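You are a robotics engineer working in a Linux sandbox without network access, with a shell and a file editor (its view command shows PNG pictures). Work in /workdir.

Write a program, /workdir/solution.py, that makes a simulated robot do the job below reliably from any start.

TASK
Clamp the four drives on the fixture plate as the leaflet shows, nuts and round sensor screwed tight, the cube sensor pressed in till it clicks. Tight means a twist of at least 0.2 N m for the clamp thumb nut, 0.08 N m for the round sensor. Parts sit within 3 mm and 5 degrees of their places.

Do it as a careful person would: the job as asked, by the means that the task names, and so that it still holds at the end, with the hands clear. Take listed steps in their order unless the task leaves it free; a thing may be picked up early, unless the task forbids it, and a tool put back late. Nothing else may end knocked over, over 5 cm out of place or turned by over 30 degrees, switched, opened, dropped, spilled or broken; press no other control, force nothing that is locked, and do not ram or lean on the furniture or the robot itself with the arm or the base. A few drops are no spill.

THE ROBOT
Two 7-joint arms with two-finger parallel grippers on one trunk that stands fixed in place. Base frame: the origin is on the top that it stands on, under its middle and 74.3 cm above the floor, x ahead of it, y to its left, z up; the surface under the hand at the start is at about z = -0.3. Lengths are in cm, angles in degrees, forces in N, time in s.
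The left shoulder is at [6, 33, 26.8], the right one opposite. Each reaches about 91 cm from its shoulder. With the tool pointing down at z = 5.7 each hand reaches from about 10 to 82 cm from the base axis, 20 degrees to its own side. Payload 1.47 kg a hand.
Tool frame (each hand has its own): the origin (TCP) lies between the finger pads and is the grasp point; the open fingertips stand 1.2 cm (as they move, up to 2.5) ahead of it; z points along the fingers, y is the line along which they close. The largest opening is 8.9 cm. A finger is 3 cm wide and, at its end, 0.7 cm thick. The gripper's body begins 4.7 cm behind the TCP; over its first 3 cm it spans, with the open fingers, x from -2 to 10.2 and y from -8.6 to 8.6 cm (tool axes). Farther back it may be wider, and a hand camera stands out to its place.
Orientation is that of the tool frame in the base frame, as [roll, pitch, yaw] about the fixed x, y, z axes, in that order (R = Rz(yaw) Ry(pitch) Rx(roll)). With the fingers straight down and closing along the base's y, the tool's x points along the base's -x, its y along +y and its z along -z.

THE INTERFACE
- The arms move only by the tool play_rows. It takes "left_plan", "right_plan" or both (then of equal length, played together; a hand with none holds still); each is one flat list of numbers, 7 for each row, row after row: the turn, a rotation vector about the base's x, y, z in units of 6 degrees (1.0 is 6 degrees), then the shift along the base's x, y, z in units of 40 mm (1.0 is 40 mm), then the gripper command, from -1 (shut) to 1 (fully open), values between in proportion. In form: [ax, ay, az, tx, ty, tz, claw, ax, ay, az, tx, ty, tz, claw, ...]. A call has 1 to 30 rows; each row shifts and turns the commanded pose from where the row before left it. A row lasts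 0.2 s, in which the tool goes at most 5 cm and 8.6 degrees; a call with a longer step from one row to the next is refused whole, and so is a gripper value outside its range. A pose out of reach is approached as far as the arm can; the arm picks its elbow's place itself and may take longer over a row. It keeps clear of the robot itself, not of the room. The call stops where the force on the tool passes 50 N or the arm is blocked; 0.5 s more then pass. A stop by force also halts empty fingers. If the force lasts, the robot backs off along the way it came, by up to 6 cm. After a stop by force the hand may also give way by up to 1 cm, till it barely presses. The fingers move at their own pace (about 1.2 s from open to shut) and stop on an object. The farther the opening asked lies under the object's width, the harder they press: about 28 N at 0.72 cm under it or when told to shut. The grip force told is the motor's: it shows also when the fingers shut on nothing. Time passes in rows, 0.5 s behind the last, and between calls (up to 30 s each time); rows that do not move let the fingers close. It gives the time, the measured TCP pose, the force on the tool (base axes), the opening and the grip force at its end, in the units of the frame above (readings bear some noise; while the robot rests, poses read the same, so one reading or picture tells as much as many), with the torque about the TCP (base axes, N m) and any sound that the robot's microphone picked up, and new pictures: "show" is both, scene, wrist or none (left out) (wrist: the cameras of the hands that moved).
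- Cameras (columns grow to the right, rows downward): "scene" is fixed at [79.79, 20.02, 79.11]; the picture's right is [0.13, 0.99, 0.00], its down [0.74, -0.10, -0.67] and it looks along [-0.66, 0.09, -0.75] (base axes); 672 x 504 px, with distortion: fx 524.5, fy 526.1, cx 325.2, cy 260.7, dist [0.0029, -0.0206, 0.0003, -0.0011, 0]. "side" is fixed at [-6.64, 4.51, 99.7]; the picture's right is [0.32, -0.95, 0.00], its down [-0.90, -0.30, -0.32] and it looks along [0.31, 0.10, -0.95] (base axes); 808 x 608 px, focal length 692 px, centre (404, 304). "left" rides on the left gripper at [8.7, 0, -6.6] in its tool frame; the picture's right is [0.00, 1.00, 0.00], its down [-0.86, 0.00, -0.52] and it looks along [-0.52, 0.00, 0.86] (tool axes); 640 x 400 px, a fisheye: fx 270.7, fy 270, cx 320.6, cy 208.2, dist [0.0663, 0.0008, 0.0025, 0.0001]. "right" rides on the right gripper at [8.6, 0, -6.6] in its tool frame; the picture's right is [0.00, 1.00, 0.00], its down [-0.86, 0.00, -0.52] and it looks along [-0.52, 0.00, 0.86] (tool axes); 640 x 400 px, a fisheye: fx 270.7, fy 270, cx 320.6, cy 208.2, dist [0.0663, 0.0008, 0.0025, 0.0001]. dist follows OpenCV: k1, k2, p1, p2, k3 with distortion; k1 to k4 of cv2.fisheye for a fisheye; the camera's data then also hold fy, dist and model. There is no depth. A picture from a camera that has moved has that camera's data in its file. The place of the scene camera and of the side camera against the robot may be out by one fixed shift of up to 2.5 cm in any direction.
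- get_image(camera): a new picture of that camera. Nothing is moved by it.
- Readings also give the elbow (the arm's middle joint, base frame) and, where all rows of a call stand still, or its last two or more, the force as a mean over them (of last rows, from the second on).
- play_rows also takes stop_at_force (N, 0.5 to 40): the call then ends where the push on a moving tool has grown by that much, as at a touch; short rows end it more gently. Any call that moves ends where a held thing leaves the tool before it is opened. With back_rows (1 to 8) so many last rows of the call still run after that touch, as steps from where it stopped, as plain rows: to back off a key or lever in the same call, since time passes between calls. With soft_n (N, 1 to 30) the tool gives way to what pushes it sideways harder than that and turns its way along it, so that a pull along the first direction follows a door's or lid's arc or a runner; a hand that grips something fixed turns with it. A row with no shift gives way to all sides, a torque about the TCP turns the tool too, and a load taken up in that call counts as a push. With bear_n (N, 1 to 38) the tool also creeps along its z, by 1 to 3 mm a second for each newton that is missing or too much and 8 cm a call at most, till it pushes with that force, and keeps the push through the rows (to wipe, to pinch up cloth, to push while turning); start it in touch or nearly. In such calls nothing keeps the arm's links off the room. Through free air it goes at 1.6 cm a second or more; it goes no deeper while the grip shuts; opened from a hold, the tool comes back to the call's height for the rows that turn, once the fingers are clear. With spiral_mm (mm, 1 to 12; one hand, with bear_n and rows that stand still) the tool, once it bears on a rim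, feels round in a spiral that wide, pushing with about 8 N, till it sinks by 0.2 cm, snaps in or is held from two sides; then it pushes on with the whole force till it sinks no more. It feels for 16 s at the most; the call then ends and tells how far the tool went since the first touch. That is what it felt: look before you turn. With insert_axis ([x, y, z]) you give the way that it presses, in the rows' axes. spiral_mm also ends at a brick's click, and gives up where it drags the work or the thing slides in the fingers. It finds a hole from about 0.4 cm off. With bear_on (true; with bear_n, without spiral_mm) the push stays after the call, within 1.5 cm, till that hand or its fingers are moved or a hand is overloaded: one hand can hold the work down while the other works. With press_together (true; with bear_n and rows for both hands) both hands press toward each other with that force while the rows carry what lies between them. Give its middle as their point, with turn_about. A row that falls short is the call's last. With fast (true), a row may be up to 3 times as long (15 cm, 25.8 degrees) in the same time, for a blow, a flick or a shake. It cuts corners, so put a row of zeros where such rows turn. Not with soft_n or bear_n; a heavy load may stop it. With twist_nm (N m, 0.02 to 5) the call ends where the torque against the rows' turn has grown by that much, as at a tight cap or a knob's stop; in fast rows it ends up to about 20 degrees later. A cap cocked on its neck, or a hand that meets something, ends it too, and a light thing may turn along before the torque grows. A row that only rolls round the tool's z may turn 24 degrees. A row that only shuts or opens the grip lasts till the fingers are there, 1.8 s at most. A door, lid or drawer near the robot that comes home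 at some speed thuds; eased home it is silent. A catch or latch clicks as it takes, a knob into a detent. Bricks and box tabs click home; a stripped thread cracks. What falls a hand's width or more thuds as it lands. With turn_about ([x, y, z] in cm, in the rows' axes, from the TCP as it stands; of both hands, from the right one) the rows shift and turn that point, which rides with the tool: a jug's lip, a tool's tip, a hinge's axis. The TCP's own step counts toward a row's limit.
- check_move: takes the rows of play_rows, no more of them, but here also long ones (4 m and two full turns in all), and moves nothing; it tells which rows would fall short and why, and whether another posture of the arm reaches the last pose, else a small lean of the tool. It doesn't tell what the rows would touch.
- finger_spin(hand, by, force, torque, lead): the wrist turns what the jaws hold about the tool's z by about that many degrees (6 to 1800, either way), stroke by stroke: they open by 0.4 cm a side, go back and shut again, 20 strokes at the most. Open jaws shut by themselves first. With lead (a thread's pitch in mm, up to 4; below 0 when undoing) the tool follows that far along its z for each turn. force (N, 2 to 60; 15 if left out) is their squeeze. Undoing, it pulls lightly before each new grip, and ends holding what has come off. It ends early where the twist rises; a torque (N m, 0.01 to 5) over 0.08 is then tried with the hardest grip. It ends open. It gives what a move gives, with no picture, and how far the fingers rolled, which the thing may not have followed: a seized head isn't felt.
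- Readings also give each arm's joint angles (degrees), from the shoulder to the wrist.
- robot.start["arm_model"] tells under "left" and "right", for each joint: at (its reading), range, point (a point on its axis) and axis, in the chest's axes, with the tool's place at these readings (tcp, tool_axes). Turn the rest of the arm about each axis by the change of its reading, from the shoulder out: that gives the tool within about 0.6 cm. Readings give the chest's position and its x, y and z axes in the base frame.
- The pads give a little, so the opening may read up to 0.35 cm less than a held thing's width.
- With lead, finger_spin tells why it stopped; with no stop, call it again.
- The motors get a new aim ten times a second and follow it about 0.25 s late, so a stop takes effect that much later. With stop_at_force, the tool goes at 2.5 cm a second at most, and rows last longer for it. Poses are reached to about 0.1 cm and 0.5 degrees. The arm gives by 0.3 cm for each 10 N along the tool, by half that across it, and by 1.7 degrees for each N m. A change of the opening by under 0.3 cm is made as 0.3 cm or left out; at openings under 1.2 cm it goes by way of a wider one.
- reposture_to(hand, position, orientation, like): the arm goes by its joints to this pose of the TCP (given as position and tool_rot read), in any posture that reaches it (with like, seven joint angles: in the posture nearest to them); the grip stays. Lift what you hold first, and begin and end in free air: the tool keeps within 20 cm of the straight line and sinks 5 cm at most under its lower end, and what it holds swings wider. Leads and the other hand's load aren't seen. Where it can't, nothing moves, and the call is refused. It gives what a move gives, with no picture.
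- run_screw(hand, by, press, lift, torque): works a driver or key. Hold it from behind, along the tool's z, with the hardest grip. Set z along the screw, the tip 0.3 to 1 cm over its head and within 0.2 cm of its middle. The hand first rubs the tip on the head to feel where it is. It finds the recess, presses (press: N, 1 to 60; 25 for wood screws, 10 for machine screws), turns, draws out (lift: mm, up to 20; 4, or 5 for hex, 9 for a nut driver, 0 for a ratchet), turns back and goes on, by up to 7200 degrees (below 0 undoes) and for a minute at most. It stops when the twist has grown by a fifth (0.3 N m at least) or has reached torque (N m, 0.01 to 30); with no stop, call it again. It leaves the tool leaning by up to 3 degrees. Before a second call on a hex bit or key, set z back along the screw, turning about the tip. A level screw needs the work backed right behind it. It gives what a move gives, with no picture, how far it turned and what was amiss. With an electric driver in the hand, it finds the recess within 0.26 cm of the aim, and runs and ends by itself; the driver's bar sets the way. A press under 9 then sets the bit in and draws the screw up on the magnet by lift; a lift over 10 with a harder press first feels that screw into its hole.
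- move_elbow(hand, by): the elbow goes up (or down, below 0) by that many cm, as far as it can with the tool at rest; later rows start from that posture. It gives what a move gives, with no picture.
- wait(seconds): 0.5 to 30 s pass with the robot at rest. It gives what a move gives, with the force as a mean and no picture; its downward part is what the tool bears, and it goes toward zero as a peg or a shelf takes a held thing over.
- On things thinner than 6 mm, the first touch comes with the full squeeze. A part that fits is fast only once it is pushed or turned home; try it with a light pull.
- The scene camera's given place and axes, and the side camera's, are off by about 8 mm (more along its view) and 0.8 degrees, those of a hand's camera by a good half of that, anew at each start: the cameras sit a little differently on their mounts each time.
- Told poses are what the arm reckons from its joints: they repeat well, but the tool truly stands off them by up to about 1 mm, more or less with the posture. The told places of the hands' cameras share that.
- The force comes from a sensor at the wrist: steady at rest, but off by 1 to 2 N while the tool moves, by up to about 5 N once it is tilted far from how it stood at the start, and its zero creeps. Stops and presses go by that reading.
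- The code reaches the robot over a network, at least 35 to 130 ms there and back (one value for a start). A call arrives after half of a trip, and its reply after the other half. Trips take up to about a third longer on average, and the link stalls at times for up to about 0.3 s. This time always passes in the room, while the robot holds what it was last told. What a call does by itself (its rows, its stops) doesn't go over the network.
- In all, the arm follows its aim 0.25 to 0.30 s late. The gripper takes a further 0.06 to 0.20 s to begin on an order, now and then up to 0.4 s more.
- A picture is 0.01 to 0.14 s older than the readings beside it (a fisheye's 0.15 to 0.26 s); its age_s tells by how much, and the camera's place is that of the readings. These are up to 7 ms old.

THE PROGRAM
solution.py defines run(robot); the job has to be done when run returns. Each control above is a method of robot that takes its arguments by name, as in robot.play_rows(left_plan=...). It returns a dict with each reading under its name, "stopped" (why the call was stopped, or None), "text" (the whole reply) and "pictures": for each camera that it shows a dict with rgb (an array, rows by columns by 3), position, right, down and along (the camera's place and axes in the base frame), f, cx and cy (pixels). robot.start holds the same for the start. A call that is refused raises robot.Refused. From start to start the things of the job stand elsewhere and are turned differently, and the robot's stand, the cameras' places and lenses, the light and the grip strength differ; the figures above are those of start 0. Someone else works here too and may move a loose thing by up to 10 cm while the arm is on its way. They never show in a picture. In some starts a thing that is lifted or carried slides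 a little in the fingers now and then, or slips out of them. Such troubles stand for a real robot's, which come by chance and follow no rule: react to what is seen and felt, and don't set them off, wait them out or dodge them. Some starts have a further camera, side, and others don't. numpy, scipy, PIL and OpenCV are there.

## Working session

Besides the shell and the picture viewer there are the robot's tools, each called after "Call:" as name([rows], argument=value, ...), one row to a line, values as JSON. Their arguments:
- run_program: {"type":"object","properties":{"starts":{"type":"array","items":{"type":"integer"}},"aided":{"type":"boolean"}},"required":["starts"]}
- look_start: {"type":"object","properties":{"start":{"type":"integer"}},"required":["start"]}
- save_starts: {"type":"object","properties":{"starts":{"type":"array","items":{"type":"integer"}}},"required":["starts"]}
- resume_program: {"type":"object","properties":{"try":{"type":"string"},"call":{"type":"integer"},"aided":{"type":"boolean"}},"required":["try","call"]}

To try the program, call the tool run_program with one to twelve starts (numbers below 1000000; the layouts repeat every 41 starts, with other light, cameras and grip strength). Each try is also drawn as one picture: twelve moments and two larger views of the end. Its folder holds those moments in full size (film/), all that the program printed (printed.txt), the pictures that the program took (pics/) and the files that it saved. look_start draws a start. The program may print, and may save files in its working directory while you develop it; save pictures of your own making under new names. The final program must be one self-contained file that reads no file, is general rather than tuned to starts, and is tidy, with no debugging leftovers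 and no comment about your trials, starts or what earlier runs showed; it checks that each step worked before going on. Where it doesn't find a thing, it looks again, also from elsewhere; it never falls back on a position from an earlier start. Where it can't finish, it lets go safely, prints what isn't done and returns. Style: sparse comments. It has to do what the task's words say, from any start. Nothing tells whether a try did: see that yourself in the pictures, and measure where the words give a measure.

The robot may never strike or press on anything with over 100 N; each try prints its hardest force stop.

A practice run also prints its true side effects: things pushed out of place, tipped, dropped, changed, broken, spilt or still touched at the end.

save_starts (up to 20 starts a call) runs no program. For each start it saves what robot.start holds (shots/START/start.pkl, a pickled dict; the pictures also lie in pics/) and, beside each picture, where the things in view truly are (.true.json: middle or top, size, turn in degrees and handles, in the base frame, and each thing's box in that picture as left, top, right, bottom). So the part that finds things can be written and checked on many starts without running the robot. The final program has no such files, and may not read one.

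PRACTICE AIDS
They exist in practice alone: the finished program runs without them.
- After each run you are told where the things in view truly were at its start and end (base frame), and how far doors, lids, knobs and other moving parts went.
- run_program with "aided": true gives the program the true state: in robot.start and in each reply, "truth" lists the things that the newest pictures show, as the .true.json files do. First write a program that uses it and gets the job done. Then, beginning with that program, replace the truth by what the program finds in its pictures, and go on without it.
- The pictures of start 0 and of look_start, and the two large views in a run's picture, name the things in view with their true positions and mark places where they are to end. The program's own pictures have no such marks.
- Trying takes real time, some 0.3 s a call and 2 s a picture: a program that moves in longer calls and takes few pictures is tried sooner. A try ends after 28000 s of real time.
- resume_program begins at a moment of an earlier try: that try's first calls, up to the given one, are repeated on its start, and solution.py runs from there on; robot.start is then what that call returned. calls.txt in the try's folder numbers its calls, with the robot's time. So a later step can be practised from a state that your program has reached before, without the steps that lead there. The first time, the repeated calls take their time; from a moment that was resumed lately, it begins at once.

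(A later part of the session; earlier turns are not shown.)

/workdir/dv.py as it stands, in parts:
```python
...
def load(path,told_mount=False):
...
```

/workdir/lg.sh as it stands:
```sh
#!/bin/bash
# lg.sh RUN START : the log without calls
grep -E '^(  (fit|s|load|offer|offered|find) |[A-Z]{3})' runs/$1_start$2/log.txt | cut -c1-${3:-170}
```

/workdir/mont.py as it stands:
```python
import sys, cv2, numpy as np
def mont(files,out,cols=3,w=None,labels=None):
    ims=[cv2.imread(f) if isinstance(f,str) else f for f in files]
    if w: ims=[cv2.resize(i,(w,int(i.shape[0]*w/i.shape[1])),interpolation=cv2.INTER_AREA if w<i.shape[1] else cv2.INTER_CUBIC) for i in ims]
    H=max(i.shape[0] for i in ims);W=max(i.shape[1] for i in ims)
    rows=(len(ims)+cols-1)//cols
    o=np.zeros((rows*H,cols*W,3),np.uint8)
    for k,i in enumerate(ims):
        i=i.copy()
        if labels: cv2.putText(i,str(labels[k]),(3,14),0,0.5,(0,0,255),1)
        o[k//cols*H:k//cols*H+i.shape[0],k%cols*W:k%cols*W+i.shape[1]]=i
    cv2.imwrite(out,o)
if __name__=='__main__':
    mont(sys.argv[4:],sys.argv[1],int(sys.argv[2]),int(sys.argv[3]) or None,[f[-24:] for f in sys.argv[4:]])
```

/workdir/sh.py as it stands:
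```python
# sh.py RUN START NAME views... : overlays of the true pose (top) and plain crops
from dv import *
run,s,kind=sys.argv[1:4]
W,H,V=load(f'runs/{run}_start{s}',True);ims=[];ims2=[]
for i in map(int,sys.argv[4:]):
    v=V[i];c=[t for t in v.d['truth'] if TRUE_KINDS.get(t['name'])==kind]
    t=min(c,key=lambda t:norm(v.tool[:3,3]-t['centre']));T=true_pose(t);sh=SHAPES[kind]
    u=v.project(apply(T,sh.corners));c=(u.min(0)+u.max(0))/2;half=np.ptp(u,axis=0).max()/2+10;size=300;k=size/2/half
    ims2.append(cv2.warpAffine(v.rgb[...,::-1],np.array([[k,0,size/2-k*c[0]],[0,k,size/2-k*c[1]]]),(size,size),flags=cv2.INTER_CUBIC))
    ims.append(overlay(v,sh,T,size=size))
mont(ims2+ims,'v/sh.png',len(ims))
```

```bash
cd /workdir && python3 - <<'E'
import pickle
rows=pickle.load(open('/tmp/rows.pkl','rb'))
n=0
for r in rows:
    if r[0] and min(r[5]['q6a'],r[5]['q6b'])<0 and min(r[5]['z0'],r[5]['z1'])<22 and n<22: n+=1;print(*r[1:5],*['%.0f'%v for v in r[5].values()])
E
grep -E '#4(3[5-9]|4[01]) |#5(39|40|41) ' -A1 runs/016_start1/log.txt | cut -c1-190 | sed 's/F\[.*w/w/'; grep -E '#(49|50|51) ' -A1 runs/016_start0/log.txt | cut -c1-190| sed 's/F\[.*w/w/'
```

```text
_start0 244 l 2.0 11 0 17 34 75 64 15 14 9 55 -8 35
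_start0 245 l 2.0 4 0 34 17 114 64 15 13 9 -8 66 17
_start0 643 l 2.72 8 0 17 28 82 55 14 7 11 53 -2 29
_start0 644 l 2.72 7 0 28 17 65 55 14 8 11 -2 55 36
_start0 681 l 2.72 8 0 17 31 74 58 14 8 11 54 -4 29
_start0 682 l 2.72 8 0 31 17 77 58 14 8 11 -4 54 36
_start0 719 l 2.72 8 0 17 29 77 56 14 8 11 53 -3 29
_start0 720 l 2.72 7 0 29 17 67 56 14 8 11 -3 54 36
_start0 757 l 2.72 8 0 17 29 78 56 14 8 11 53 -2 29
_start0 758 l 2.72 8 0 29 17 79 56 14 8 11 -2 53 36
_start0 795 l 2.68 7 0 17 35 68 64 14 8 11 54 -7 28
_start0 796 l 2.68 2 0 35 20 54 64 17 15 10 -7 -31 24
_start0 797 l 2.68 3 1 20 25 53 69 17 13 9 -31 -56 20
_start0 798 l 2.68 9 1 25 17 107 69 13 4 3 -56 -87 8
_start0 816 l 0 8 1 17 21 79 62 14 1 2 -92 -13 53
_start0 817 l 0 2 0 21 8 76 62 5 6 19 -13 22 66
_start1 303 l 1.71 8 0 20 45 76 71 18 15 17 61 -5 54
_start1 304 l 1.71 8 0 45 20 79 71 18 11 9 -5 74 19
_start1 480 r 0 10 0 36 18 78 70 15 8 4 15 -54 17
_start1 488 r 0 6 0 16 35 62 68 13 7 4 -50 12 23
_start1 504 r 0 10 0 50 18 117 86 16 5 3 -27 -56 18
_start1 514 r 0.0 7 0 16 36 65 69 13 5 3 -54 11 26
   #437 814.8 l repost  p[30.96,6.72,27.85] r[179.7,-12.0,170.2] w8.87/0.0 q[66,-15,-21,122,2,82,-144] d2 
  fit v90 fixture plate 11 0.25 e0.64 p0.83 s0.54 n434 moved [ 0.04  0.1  -0.17] -
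--
   #440 822.9 l repost  p[26.63,-4.48,17.26] r[174.8,-3.4,-160.2] w8.87/0.0 q[34,0,26,125,3,60,-102] d7 
   REFUSED reposture_to it found no way there; nothing moved [-13.  15.  88. 129.   5.  38. -60.] [ 16.1 -15.5  18.2]
   #441 824.3 l repost  p[21.64,-8.99,12.11] r[174.9,-6.4,-145.3] w8.87/0.1 q[11,12,57,127,-4,50,-75] d1 
   REFUSED reposture_to it found no way there; nothing moved [-14.  25.  90. 129. -12.  39. -48.] [ 16.1 -15.5  18.2]
--
   #539 979.5 r repost  p[15.21,-9.28,19.3] r[179.9,-6.1,90.2] w3.6/0.1 q[67,-50,0,164,3,61,-24] d1 
   #540 981.1 r play_r1  p[15.24,-9.28,19.3] r[-180.0,-6.0,90.2] w8.87/0.2  
   REFUSED reposture_to it found no way there; nothing moved [ -6. -92.  44. 161.  39. 106.  96.] [ 15.3 -18.5  19.3]
   #49 96.5 l repost  p[31.14,19.3,20.14] r[-174.2,29.6,-32.0] w1.6/28.3 q[20,-9,12,130,-4,88,0] d0 
   #50 98.7 l repost  p[26.31,19.01,12.1] r[-131.5,6.1,26.7] w1.6/28.1 q[76,9,-32,132,-7,88,69] d4 
   REFUSED reposture_to it found no way there; nothing moved [140.  28. -85. 134.  -9.  87. 138.] [27.6 18.2 16.6]
   #51 101.3 l repost  p[27.63,18.09,16.67] r[-179.8,-55.6,89.7] w1.6/27.8 q[97,5,-38,132,-24,94,157] d9 
  load v13 close e0.29 n53 wide e0.29  by [0. 0. 0.] 0.0 off[-0.06 -0.04  0.07] yaw-66.3 tilt0.3/2
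```

```bash
cd /workdir && sed -n '/STEP first thumb/,/TROUBLE/p' runs/016_start1/log.txt | cut -c1-215 | sed 's/{stop_at_force: /{/; s/T\[.*\] w/w/'; sed -n '/TROUBLE the first thumb nut is not seen/,/LOCATED/p' runs/016_start1/log.txt | grep -E 'nut' | cut -c1-200;  ./lg.sh 016 0 | grep -B3 -E 'TROUBLE the (fixture plate is no l|second sleeve)' | cut -c1-150
```

```text
STEP first thumb nut call 364 t 691.4
PLAN first thumb nut sweep 30 ('left', 'cost 0.0', 'open 3.86', 'seat', array([15.83, 13.45,  9.88])) 2s
   #365 696.4 l repost  p[35.88,-15.92,16.59] r[178.0,0.4,81.4] F[0.2,0.3,0.6] w4.25/0.1 q[68,22,-11,99,3,57,138] d2 
   #366 697.7 l play_r1  p[35.87,-15.9,16.57] r[178.0,0.3,81.4] F[0.2,0.3,0.5] w3.84/0.1  
  fit v71 first thumb nut 1 0.25 e0.81 p0.98 s0.80 n35 moved [-0.03 -0.02  0.04] off[-0.03 -0.05  0.06] yaw-52.6 tilt1.6/0
   #369 703.4 l play_r20 {5.0} p[35.86,-15.67,6.61] r[179.1,1.3,80.4] F[0.2,0.0,0.4] w3.84/0.0  
  fit v72 first thumb nut 1 0.25 e0.81 p0.97 s0.79 n56 moved [-0.02  0.02  0.07] off[-0.04 -0.02  0.13] yaw-53.0 tilt2.7/0
  fit v72 first thumb nut 2 0.08 e0.81 p0.98 s0.79 n92 moved [-0.    0.    0.01] off[-0.04 -0.02  0.14] yaw-52.9 tilt2.9/0
   #372 706.8 l play_r8 {5.0} p[35.85,-15.76,2.72] r[-179.8,2.8,80.1] F[0.0,0.1,0.5] w3.84/0.1  
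   #373 708.2 l play_r1  p[35.88,-15.71,2.67] r[-179.8,2.7,80.2] F[0.0,0.2,0.4] w2.67/27.6  
   #374 710.0 l play_r6 {38} p[35.85,-15.71,5.2] r[-179.9,2.7,80.2] F[0.2,0.1,-0.1] w2.67/27.3  
   #375 712.2 l play_r8  p[35.88,-15.68,16.66] r[-179.9,2.7,80.1] F[0.0,0.3,-0.5] w2.67/27.6  
   REFUSED reposture_to it found no way there; nothing moved [107. -11. -33. 124.  73.  -4.  82.] [ 32.  -19.8  40.7]
   REFUSED reposture_to it found no way there; nothing moved [ 99.  -4. -30. 122.  80.  -0.  73.] [ 34.7 -19.7  35.1]
   #376 714.7 l repost  p[15.84,13.55,16.55] r[179.9,-0.4,92.3] F[0.2,0.1,0.1] w2.67/27.9 q[31,-59,31,166,27,72,131] d1 
  fit v73 fixture plate 1 0.2 e0.68 p0.96 s0.65 n76 moved [ 0.06 -0.11  0.01] off[-0.1  -0.16  0.03] yaw0.3 tilt0.5/0
  load v73 close e0.73 n75 wide e0.73  by [-0.06  0.   -0.01] 1.3 off[-0.05  0.01  0.2 ] yaw-52.7 tilt1.6/3
   #379 717.5 l play_r5 {5.0} p[15.82,13.54,14.49] r[179.5,1.2,92.3] F[0.4,0.1,0.1] w2.67/27.7  
  load v74 close e0.75 n69 wide e0.75  by [0.03 0.01 0.01] 0.3 off[-0.03  0.12  0.12] yaw-52.6 tilt0.5/1
  fit v74 fixture plate 2 0.12 e0.70 p0.92 s0.64 n159 moved [-0.    0.01 -0.  ] off[-0.1  -0.15  0.02] yaw0.4 tilt0.6/0
  offer [15.82 13.51 12.79]
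   #382 719.5 l play_r1 {8} p[15.83,13.55,14.5] r[179.5,1.2,92.4] F[0.4,0.0,0.1] w2.67/28.1  
   #383 721.0 l play_r8 {4} p[15.85,13.54,13.83] r[179.2,1.5,92.4] F[0.2,0.4,0.6] w2.57/27.7  stopped in row 5 (left hand): the force on the tool changed by as much as was asked; the 
  offered [0.03 0.03 1.04]
   #384 743.7 l finger {by: 1080,torque: 0.3,lead: 1.1} p[15.86,13.65,13.47] r[179.2,-1.4,-37.7] F[0.1,0.1,0.5] w0.0/22.1 q[54,-53,10,173,10,58,17] d0 fingers rolled: 310.0 | strokes: 2 | stopped
   #385 745.1 l play_r1  p[15.87,13.63,13.56] r[179.2,-1.4,-37.7] F[0.0,0.1,0.3] w3.88/0.0  
   #386 747.2 l play_r8 {8} p[15.89,13.69,17.53] r[179.2,-1.5,-37.7] F[0.2,0.2,0.2] w3.88/0.1  
  fit v75 first thumb nut 1 0.08 e0.07 p0.05 s0.00 n53 moved [ 0.03 -0.17 -0.26] -
TROUBLE the first thumb nut is not seen in its seat
TROUBLE the first thumb nut is not seen in its seat
LOCATE first thumb nut
  fit v79 first thumb nut 4 0.25 e0.12 p0.05 s0.01 n109 moved [-0.15  0.01 -0.69] -
  fit v79 first thumb nut 4 0.25 e0.10 p0.05 s0.00 n34 moved [ 0.24 -0.01  0.31] -
  fit v79 first thumb nut 4 0.25 e0.12 p0.05 s0.01 n110 moved [-0.15 -0.01 -0.7 ] -
  fit v79 first thumb nut 4 0.25 e0.08 p0.07 s0.01 n177 moved [ 0.16 -0.24  0.  ] -
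  find first thumb nut False ([0.25, 0.25, 0.24], [0.03, 0.02, 0.12, 0.16, 0.02, 0.09, 0.01, 0.05, 0.01]) s0.17 2s
  fit v90 first thumb nut 11 0.25 e0.02 p0.05 s0.00 n92 moved [ 0.02 -0.08  0.04] -
  fit v90 first thumb nut 11 0.25 e0.17 p0.05 s0.01 n80 moved [ 0.15 -0.01 -1.07] -
  fit v90 first thumb nut 11 0.25 e0.05 p0.05 s0.00 n130 moved [-0.21  0.12  0.19] -
  fit v90 second thumb nut 11 0.25 e0.84 p0.89 s0.75 n89 moved [ 0.   -0.02 -0.  ] -
  find first thumb nut True ([0.42, 0.42, 0.41], [0.24, 0.25, 0.16, 0.4, 0.32, 0.05, 0.03, 0.21, 0.3, 0.18, 0.11, 0.03, 0.19, 0.24, 0.22]) s0.47 3s
LOCATED first thumb nut [ 15.64 -16.04   0.99] -
  load v65 close e0.72 n67 wide e0.73  by [-0.03 -0.   -0.09] 0.7 off[-0.04  0.19  0.  ] yaw-0.8 tilt0.8/0
  load v66 close e0.71 n68 wide e0.71  by [-0.01 -0.01 -0.01] 0.2 off[ 0.    0.17 -0.01] yaw-0.8 tilt0.4/1
  fit v66 fixture plate 2 0.12 e0.57 p0.46 s0.26 n152 moved [-0.01  0.01  0.02] off[ 0.07 -0.01  0.28] yaw0.5 tilt0.2/0
TROUBLE the fixture plate is no longer where it was
--
STEP second sleeve call 471 t 962.1
PLAN second sleeve sweep 0 ('left', 'cost 0.0', 'open 3.00', 'seat', array([15.27,  6.4 ,  1.8 ])) 0s
  fit v79 second sleeve 1 0.25 e0.45 p0.40 s0.18 n38 moved [ 0.04  0.01 -0.02] off[-0.04  0.04  0.03] yaw-0.7 tilt0.4/0
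TROUBLE the second sleeve is no longer where it was
--
LOCATED second sleeve [37.51 -2.37  4.06] off[-0.09  0.03  0.06] yaw0.3 tilt0.2/0
PLAN second sleeve sweep 0 ('left', 'cost 0.0', 'open 3.00', 'seat', array([15.27,  6.4 ,  1.8 ])) 0s
  fit v84 second sleeve 1 0.25 e0.45 p0.41 s0.18 n39 moved [ 0.04  0.02 -0.03] off[-0.05  0.05  0.04] yaw0.7 tilt0.3/0
TROUBLE the second sleeve is no longer where it was
--
  load v91 close e0.47 n55 wide e0.50  by [ 0.01  0.01 -0.06] 0.2 off[0.04 0.07 0.05] yaw6.3 tilt0.2/1
  load v92 close e0.50 n54 wide e0.51  by [ 0.02  0.01 -0.02] 0.1 off[0.02 0.05 0.13] yaw6.3 tilt0.2/0
  fit v92 fixture plate 2 0.12 e0.55 p0.58 s0.32 n284 moved [ 0.   -0.   -0.05] off[0.01 0.11 0.08] yaw0.0 tilt0.2/0
TROUBLE the fixture plate is no longer where it was
--
LOCATED second sleeve [37.49 -2.43  4.07] off[-0.01  0.07  0.07] yaw5.8 tilt0.1/0
PLAN second sleeve sweep 0 ('left', 'cost 0.0', 'open 3.00', 'seat', array([15.19,  6.47,  1.67])) 1s
  fit v100 second sleeve 1 0.25 e0.48 p0.38 s0.18 n39 moved [ 0.05  0.01 -0.02] off[0.04 0.08 0.05] yaw5.7 tilt0.4/0
TROUBLE the second sleeve is no longer where it was
--
LOCATED second sleeve [37.51 -2.44  4.08] off[0.01 0.06 0.08] yaw12.6 tilt0.0/0
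PLAN second sleeve sweep 0 ('left', 'cost 0.0', 'open 3.00', 'seat', array([15.19,  6.47,  1.67])) 1s
  fit v105 second sleeve 1 0.25 e0.48 p0.36 s0.17 n39 moved [ 0.01  0.05 -0.03] off[0.03 0.11 0.06] yaw12.6 tilt0.4/0
TROUBLE the second sleeve is no longer where it was
```

```bash
cd /workdir && grep '#384 ' runs/016_start1/log.txt | cut -c170-; grep -h finger runs/016_start0/log.txt | tail -4 | cut -c1-400;  python3 sh.py 016 1 nut 72 73 74; python3 - <<'E'
import cv2
from mont import mont
a=cv2.imread('v/sh.png')
b=cv2.resize(cv2.imread('runs/016_start1/pics/'+sorted(__import__('os').listdir('runs/016_start1/pics'))[8+2*74+1]),(960,600))[:,230:730]
cv2.imwrite('v/sh.png',__import__('numpy').hstack([a,b]))
E
./lg.sh 016 1 | grep -E 'fit.*plate 2 |load|offered|STEP' | sed -n '1,64p' | awk '/load/{c++; if(c%2==1) next} {print}' | sed 's/moved.*off/off/; s/fixture //' | cut -c1-110 | grep -v STEP
```

```text
0 fingers rolled: 310.0 | strokes: 2 | stopped: the grip shut on nothing
TROUBLE the green drive slipped out of the fingers
   #809 1554.2 l finger {by: 1080,torque: 0.3,lead: 1.1} p[13.18,20.85,13.34] r[-179.1,0.1,176.4] F[0.5,-1.1,-1.0] T[0.16,0.09,0.03] w4.0/0.0 q[164,52,-137,165,-142,-63,-9] d0 fingers rolled: 1060.0 | strokes: 7
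   #810 1615.6 l finger {by: 1080,torque: 0.3,lead: 1.1} p[13.22,20.82,13.2] r[-179.2,-0.2,176.3] F[0.6,-1.0,-1.0] T[0.15,0.11,0.02] w3.92/0.1 q[166,49,-137,165,-143,-61,-6] d0 fingers rolled: 720.0 | strokes: 5
   #811 1671.0 l finger {by: 1080,torque: 0.3,lead: 1.1} p[13.25,20.84,13.34] r[179.3,-0.1,4.7] F[0.5,-0.8,-0.8] T[0.13,0.1,0.03] w3.84/0.0 q[137,82,-129,170,-129,-89,149] d0 fingers rolled: 386.0 | strokes: 5 | stopped: the twist at the wrist rose to the torque asked for
  load v14 close e0.47 n73 wide e0.47  by [ 0.03 -0.01 -0.  ] 0.1 off[-0.04 -0.08  0.03] yaw-3.0 tilt90.1/89
  offered [-0.02  0.01  0.07]
  load v19 close e0.28 n49 wide e0.31  by [0. 0. 0.] 0.0 off[ 0.03 -0.08  0.06] yaw-69.2 tilt0.3/1
  offered [ 0.02  0.01 -0.05]
  load v24 close e0.61 n63 wide e0.62  by [ 0.   -0.02  0.  ] 0.1 off[-0.09 -0.1   0.12] yaw-60.7 tilt0.3/1
  fit v24 plate 2 0.12 e0.65 p0.96 s0.63 n659 off[-0.04  0.01  0.19] yaw0.5 tilt0.8/0
  offered [-0.01 -0.01  0.43]
  load v29 close e0.63 n194 wide e0.63  by [ 0.01 -0.    0.  ] 0.1 off[ 0.01 -0.    0.1 ] yaw-0.0 tilt0.5/1
  fit v29 plate 2 0.12 e0.62 p0.99 s0.61 n700 off[0.02 0.02 0.17] yaw-0.0 tilt0.2/0
  offered [-0.04 -0.1   0.23]
  load v34 close e0.68 n186 wide e0.68  by [ 0.02 -0.02  0.01] 0.2 off[ 0.02 -0.06  0.16] yaw0.1 tilt0.5/1
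  fit v34 plate 2 0.12 e0.55 p0.98 s0.54 n548 off[-0.01 -0.01  0.18] yaw0.1 tilt0.6/0
  offered [0.04 0.04 0.11]
  load v39 close e0.74 n62 wide e0.74  by [-0.04 -0.   -0.01] 0.2 off[-0.02 -0.03  0.03] yaw0.2 tilt0.8/1
  fit v39 plate 2 0.12 e0.59 p0.98 s0.57 n507 off[-0.04 -0.05  0.14] yaw0.4 tilt0.5/0
  offered [0.06 0.09 0.05]
  load v44 close e0.73 n70 wide e0.73  by [ 0.01 -0.   -0.02] 0.1 off[0.   0.03 0.02] yaw0.4 tilt0.6/0
  fit v44 plate 2 0.12 e0.56 p0.94 s0.52 n471 off[-0.01 -0.03  0.16] yaw0.2 tilt0.5/0
  offered [ 0.04 -0.    0.01]
  load v49 close e0.70 n70 wide e0.70  by [ 0.03  0.   -0.01] 0.1 off[ 0.04 -0.03  0.07] yaw0.1 tilt0.7/1
  fit v49 plate 2 0.12 e0.58 p0.89 s0.52 n444 off[-0.01  0.    0.09] yaw0.4 tilt0.4/0
  offered [0.06 0.04 0.1 ]
  load v54 close e0.73 n83 wide e0.74  by [ 0.02  0.02 -0.02] 0.1 off[0.02 0.01 0.07] yaw0.3 tilt0.8/0
  fit v54 plate 2 0.12 e0.64 p0.88 s0.56 n465 off[-0.02 -0.05  0.14] yaw0.2 tilt0.7/0
  offered [0.01 0.04 0.07]
  load v59 close e0.75 n56 wide e0.75  by [ 0.02  0.01 -0.01] 0.1 off[-0.01 -0.05  0.11] yaw0.1 tilt0.1/0
  fit v59 plate 2 0.12 e0.73 p0.91 s0.67 n378 off[-0.04  0.    0.03] yaw0.2 tilt0.2/0
  offered [0.   0.03 0.05]
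  load v64 close e0.68 n72 wide e0.68  by [ 0.06  0.01 -0.01] 0.2 off[-0.   -0.01  0.06] yaw-6.8 tilt0.3/0
  fit v64 plate 2 0.12 e0.70 p0.90 s0.63 n350 off[-0.06  0.02  0.02] yaw0.2 tilt0.3/0
  offered [ 0.03 -0.06  0.06]
  load v69 close e0.83 n215 wide e0.83  by [-0.01  0.01 -0.03] 0.0 off[-0.04 -0.04 -0.07] yaw0.4 tilt0.3/1
  fit v69 plate 2 0.12 e0.71 p0.92 s0.66 n254 off[-0.16 -0.06  0.02] yaw0.4 tilt0.5/0
  offered [-0.04  0.05  0.41]
  load v74 close e0.75 n69 wide e0.75  by [0.03 0.01 0.01] 0.3 off[-0.03  0.12  0.12] yaw-52.6 tilt0.5/1
  fit v74 plate 2 0.12 e0.70 p0.92 s0.64 n159 off[-0.1  -0.15  0.02] yaw0.4 tilt0.6/0
  offered [0.03 0.03 1.04]
```

View /workdir/v/sh.png

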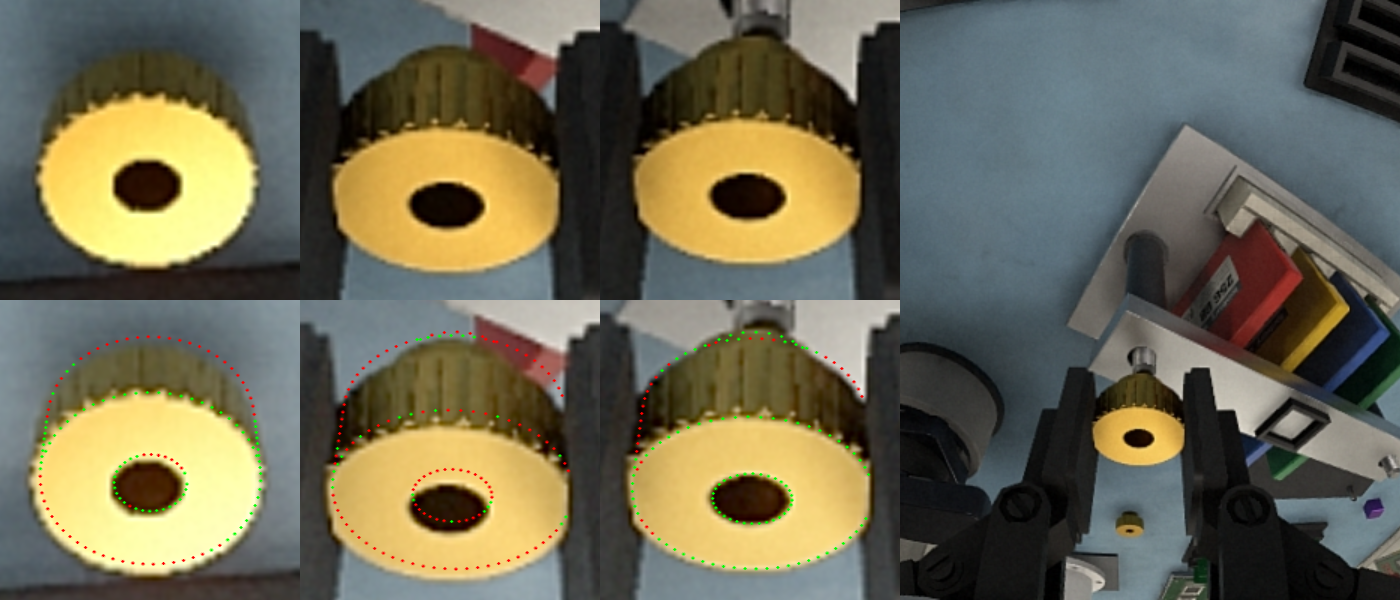

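```bash
cd /workdir && wc -l src/*.py && cat src/a_geom.py src/b_arm.py
```

```text
   90 src/a_geom.py
  107 src/b_arm.py
  245 src/c_shapes.py
  317 src/d_vision.py
  105 src/f_world.py
  204 src/g_motion.py
  205 src/h_finding.py
  204 src/k_grasps.py
  192 src/m_looking.py
  263 src/n_job.py
 1932 total
"""Builds the drive fixture: round sensor, combs, drives, sleeves, bar, nuts, cube sensor.

Lengths are in cm. A pose is a 4 x 4 matrix in the base frame unless it says otherwise.
"""
import contextlib
import copy
import functools
import itertools

import cv2
import numpy as np
from scipy import ndimage
from scipy.spatial.transform import Rotation

X, Y, Z = np.eye(3)
HANDS = ("left", "right")


# ---------------------------------------------------------------- geometry

def unit(v):
    v = np.asarray(v, float)
    return v / (np.linalg.norm(v, axis=-1, keepdims=True) + 1e-12)


def norm(v):
    return np.linalg.norm(v, axis=-1)


def pose(p=(0, 0, 0), R=np.eye(3)):
    T = np.eye(4)
    T[:3, :3], T[:3, 3] = R, p
    return T


def shift(x=0.0, y=0.0, z=0.0):
    return pose((x, y, z))


def turn(axis, degrees):
    return pose(R=Rotation.from_rotvec(unit(axis) * np.radians(degrees)).as_matrix())


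def flat(x, y, z, yaw):
    return shift(x, y, z) @ turn(Z, yaw)


def inv(T):
    return pose(-T[:3, :3].T @ T[:3, 3], T[:3, :3].T)


def apply(T, P):
    return np.asarray(P, float) @ T[:3, :3].T + T[:3, 3]


def about(point, T):
    return pose(point) @ T @ pose(-np.asarray(point))


def twist(x):
    return pose(x[:3], Rotation.from_rotvec(x[3:6]).as_matrix())


def untwist(T):
    return np.r_[T[:3, 3], Rotation.from_matrix(T[:3, :3]).as_rotvec()]


def yaw_of(T):
    return np.degrees(np.arctan2(T[1, 0], T[0, 0]))


def tilt_of(T):
    return np.degrees(np.arccos(np.clip(T[2, 2], -1, 1)))


def wrap(degrees, period=360.0):
    return (degrees + period / 2) % period - period / 2


def gap(A, B):
    """Distance and angle between two poses."""
    x = untwist(inv(A) @ B)
    return norm(x[:3]), np.degrees(norm(x[3:]))


def blend(A, B, share):
    return A @ twist(untwist(inv(A) @ B) * share)


DOWN = turn(Y, 180)
from a_geom import *  #dev


# ---------------------------------------------------------------- arm model

def spin(axis, angles):
    """Rotation matrices about a coordinate axis (1 is y, 2 is z)."""
    c, s = np.cos(angles), np.sin(angles)
    R = np.zeros(np.shape(angles) + (3, 3))
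    i, j = (axis + 1) % 3, (axis + 2) % 3
    R[..., axis, axis], R[..., i, i], R[..., j, j], R[..., j, i], R[..., i, j] = 1, c, c, s, -s
    return R


def beads(a, b, radius, count):
    return np.c_[np.linspace(a, b, count), np.full(count, radius)]


# Spheres (x, y, z, radius) that wrap each link, from its joint, with all joints at zero.
LINK_SPHERES = {
    0: beads((0, 0, 0), (0, -3, 0), 5.6, 2),
    1: np.r_[beads((0, -7, 0), (0, -7, 9), 5.3, 3), beads((0, -3, 12), (0, 0, 16), 5.3, 2)],
    2: np.r_[beads((0, 0, -8), (3, 0, -2), 5.0, 2), beads((5.25, 0, 0), (5.25, 3, 0), 5.0, 2)],
    3: np.r_[beads((0, 7, 0), (-6, 6, 8), 4.7, 3), beads((-7.75, 1, 10), (-7.75, 0, 15), 4.7, 2)],
    4: np.r_[beads((0, 0, -15), (0, -2, -11), 4.4, 2), beads((0, -6, -7), (0, -6, 0), 3.9, 3)],
    5: np.r_[beads((0, 0, 0), (-7.6, 0, -0.5), 4.7, 3), beads((-7.6, 0, 3), (-7.6, 0, 8), 4.4, 2)],
}
HAND_SPHERES = np.array([[0, 0, -13, 4.8], [0, 2, -8.5, 4.0], [0, -2, -8.5, 4.0], [8.7, 0, -8.2, 2.6],
                         [-4.4, 0, -10.2, 2.7], [0, 6, -5.5, 2.6], [0, -6, -5.5, 2.6], [0, 0, -0.5, 3.3]])


class Arm:
    """Forward and inverse kinematics of one arm, from the model that the robot tells."""

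    def __init__(self, model, chest):
        P, A = np.array(model["point"], float), unit(model["axis"])
        tool = pose(model["tcp"], np.array(model["tool_axes"]).T)
        for i, angle in enumerate(model["at"]):
            back = about(P[i], turn(A[i], -angle))
            P[i + 1:], A[i + 1:], tool = apply(back, P[i + 1:]), A[i + 1:] @ back[:3, :3].T, back @ tool
        self.axis = np.abs(A).argmax(1)
        self.sign = np.sign(A[np.arange(7), self.axis])
        self.shoulder = P[0] + chest
        self.offsets = np.diff(np.r_[P, [tool[:3, 3]]], axis=0) * [1, 0, 1]
        self.tool = np.round(tool[:3, :3])
        self.low, self.high = np.array(model["range"], float).T

    def frames(self, Q):
        Q = np.radians(np.atleast_2d(Q)) * self.sign
        R, p = np.eye(3), np.tile(self.shoulder, (len(Q), 1))
        turns, points = [], [p]
        for i in range(7):
            R = R @ spin(self.axis[i], Q[:, i])
            p = p + R @ self.offsets[i]
            turns.append(R)
            points.append(p)
        return turns + [R @ self.tool], points

    def forward(self, q):
        R, p = self.frames(q)
        return pose(p[7][0], R[7][0])

    def spheres(self, Q):
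        """Centres, radii and link numbers of the spheres that wrap the arm and its hand."""
        R, p = self.frames(Q)
        sets = {**LINK_SPHERES, 7: HAND_SPHERES}
        centres = [s[:, :3] @ R[k].transpose(0, 2, 1) + p[k][:, None] for k, s in sets.items()]
        return (np.concatenate(centres, 1), np.concatenate([s[:, 3] for s in sets.values()]),
                np.concatenate([np.full(len(s), k) for k, s in sets.items()]))

    def slack(self, Q):
        return np.minimum(Q - self.low, self.high - Q)

    def solve(self, T, step=6.0):
        """All postures that reach a pose, sampled along the last joint."""
        q7 = np.tile(np.radians(np.arange(self.low[6] + 1, self.high[6], step)), 4)
        side, flip = (np.repeat(v, len(q7) // 4) for v in ([1, 1, -1, -1], [1, -1, 1, -1]))
        R7 = T[:3, :3] @ self.tool.T
        R6 = R7 @ spin(2, -q7)
        reach = T[:3, 3] - R7 @ self.offsets[6] - R6 @ self.offsets[5] - self.shoulder
        upper, fore = self.offsets[1] + self.offsets[2], self.offsets[3]
        with np.errstate(invalid="ignore"):
            bend = np.arccos(((reach ** 2).sum(1) - upper @ upper - fore @ fore) / (2 * norm(upper) * norm(fore)))
            q4 = bend + np.arctan2(upper[0], upper[2]) - np.arctan2(fore[0], fore[2])
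            a = upper @ spin(1, q4) + fore
            b = np.einsum("nji,nj->ni", R6, reach)
            q6 = side * np.arccos(a[:, 2] / np.hypot(b[:, 0], b[:, 2])) - np.arctan2(b[:, 0], b[:, 2])
            b = np.einsum("nij,nj->ni", spin(1, q6), b)
            q5 = np.arctan2(a[:, 1], a[:, 0]) - np.arctan2(b[:, 1], b[:, 0])
            R3 = R6 @ spin(1, -q6) @ spin(2, -q5) @ spin(1, -q4)
            q2 = flip * np.arccos(R3[:, 2, 2])
        q1 = np.arctan2(flip * R3[:, 1, 2], flip * R3[:, 0, 2])
        q3 = np.arctan2(flip * R3[:, 2, 1], -flip * R3[:, 2, 0])
        Q = np.degrees(np.c_[q1, q2, q3, q4, q5, q6, q7]) * self.sign
        Q = wrap(Q[np.isfinite(Q).all(1)])
        return Q[self.slack(Q).min(1) > 0]

    def follow(self, Q, T, rounds=3):
        """The nearest postures that reach a pose close by."""
        Q = np.array(np.atleast_2d(Q), float)
        for _ in range(rounds):
            R, p = self.frames(Q)
            axes = np.stack([R[i][:, :, self.axis[i]] * self.sign[i] for i in range(7)], 1)
            J = np.concatenate([np.cross(axes, p[7][:, None] - np.stack(p[:7], 1)) / 30, axes], 2)
            miss = np.c_[(T[:3, 3] - p[7]) / 30, Rotation.from_matrix(T[:3, :3] @ R[7].transpose(0, 2, 1)).as_rotvec()]
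            Q += np.degrees(J @ np.linalg.solve(J.transpose(0, 2, 1) @ J + 1e-4 * np.eye(6), miss[..., None]))[..., 0]
        return Q, norm(miss) < 0.01
```

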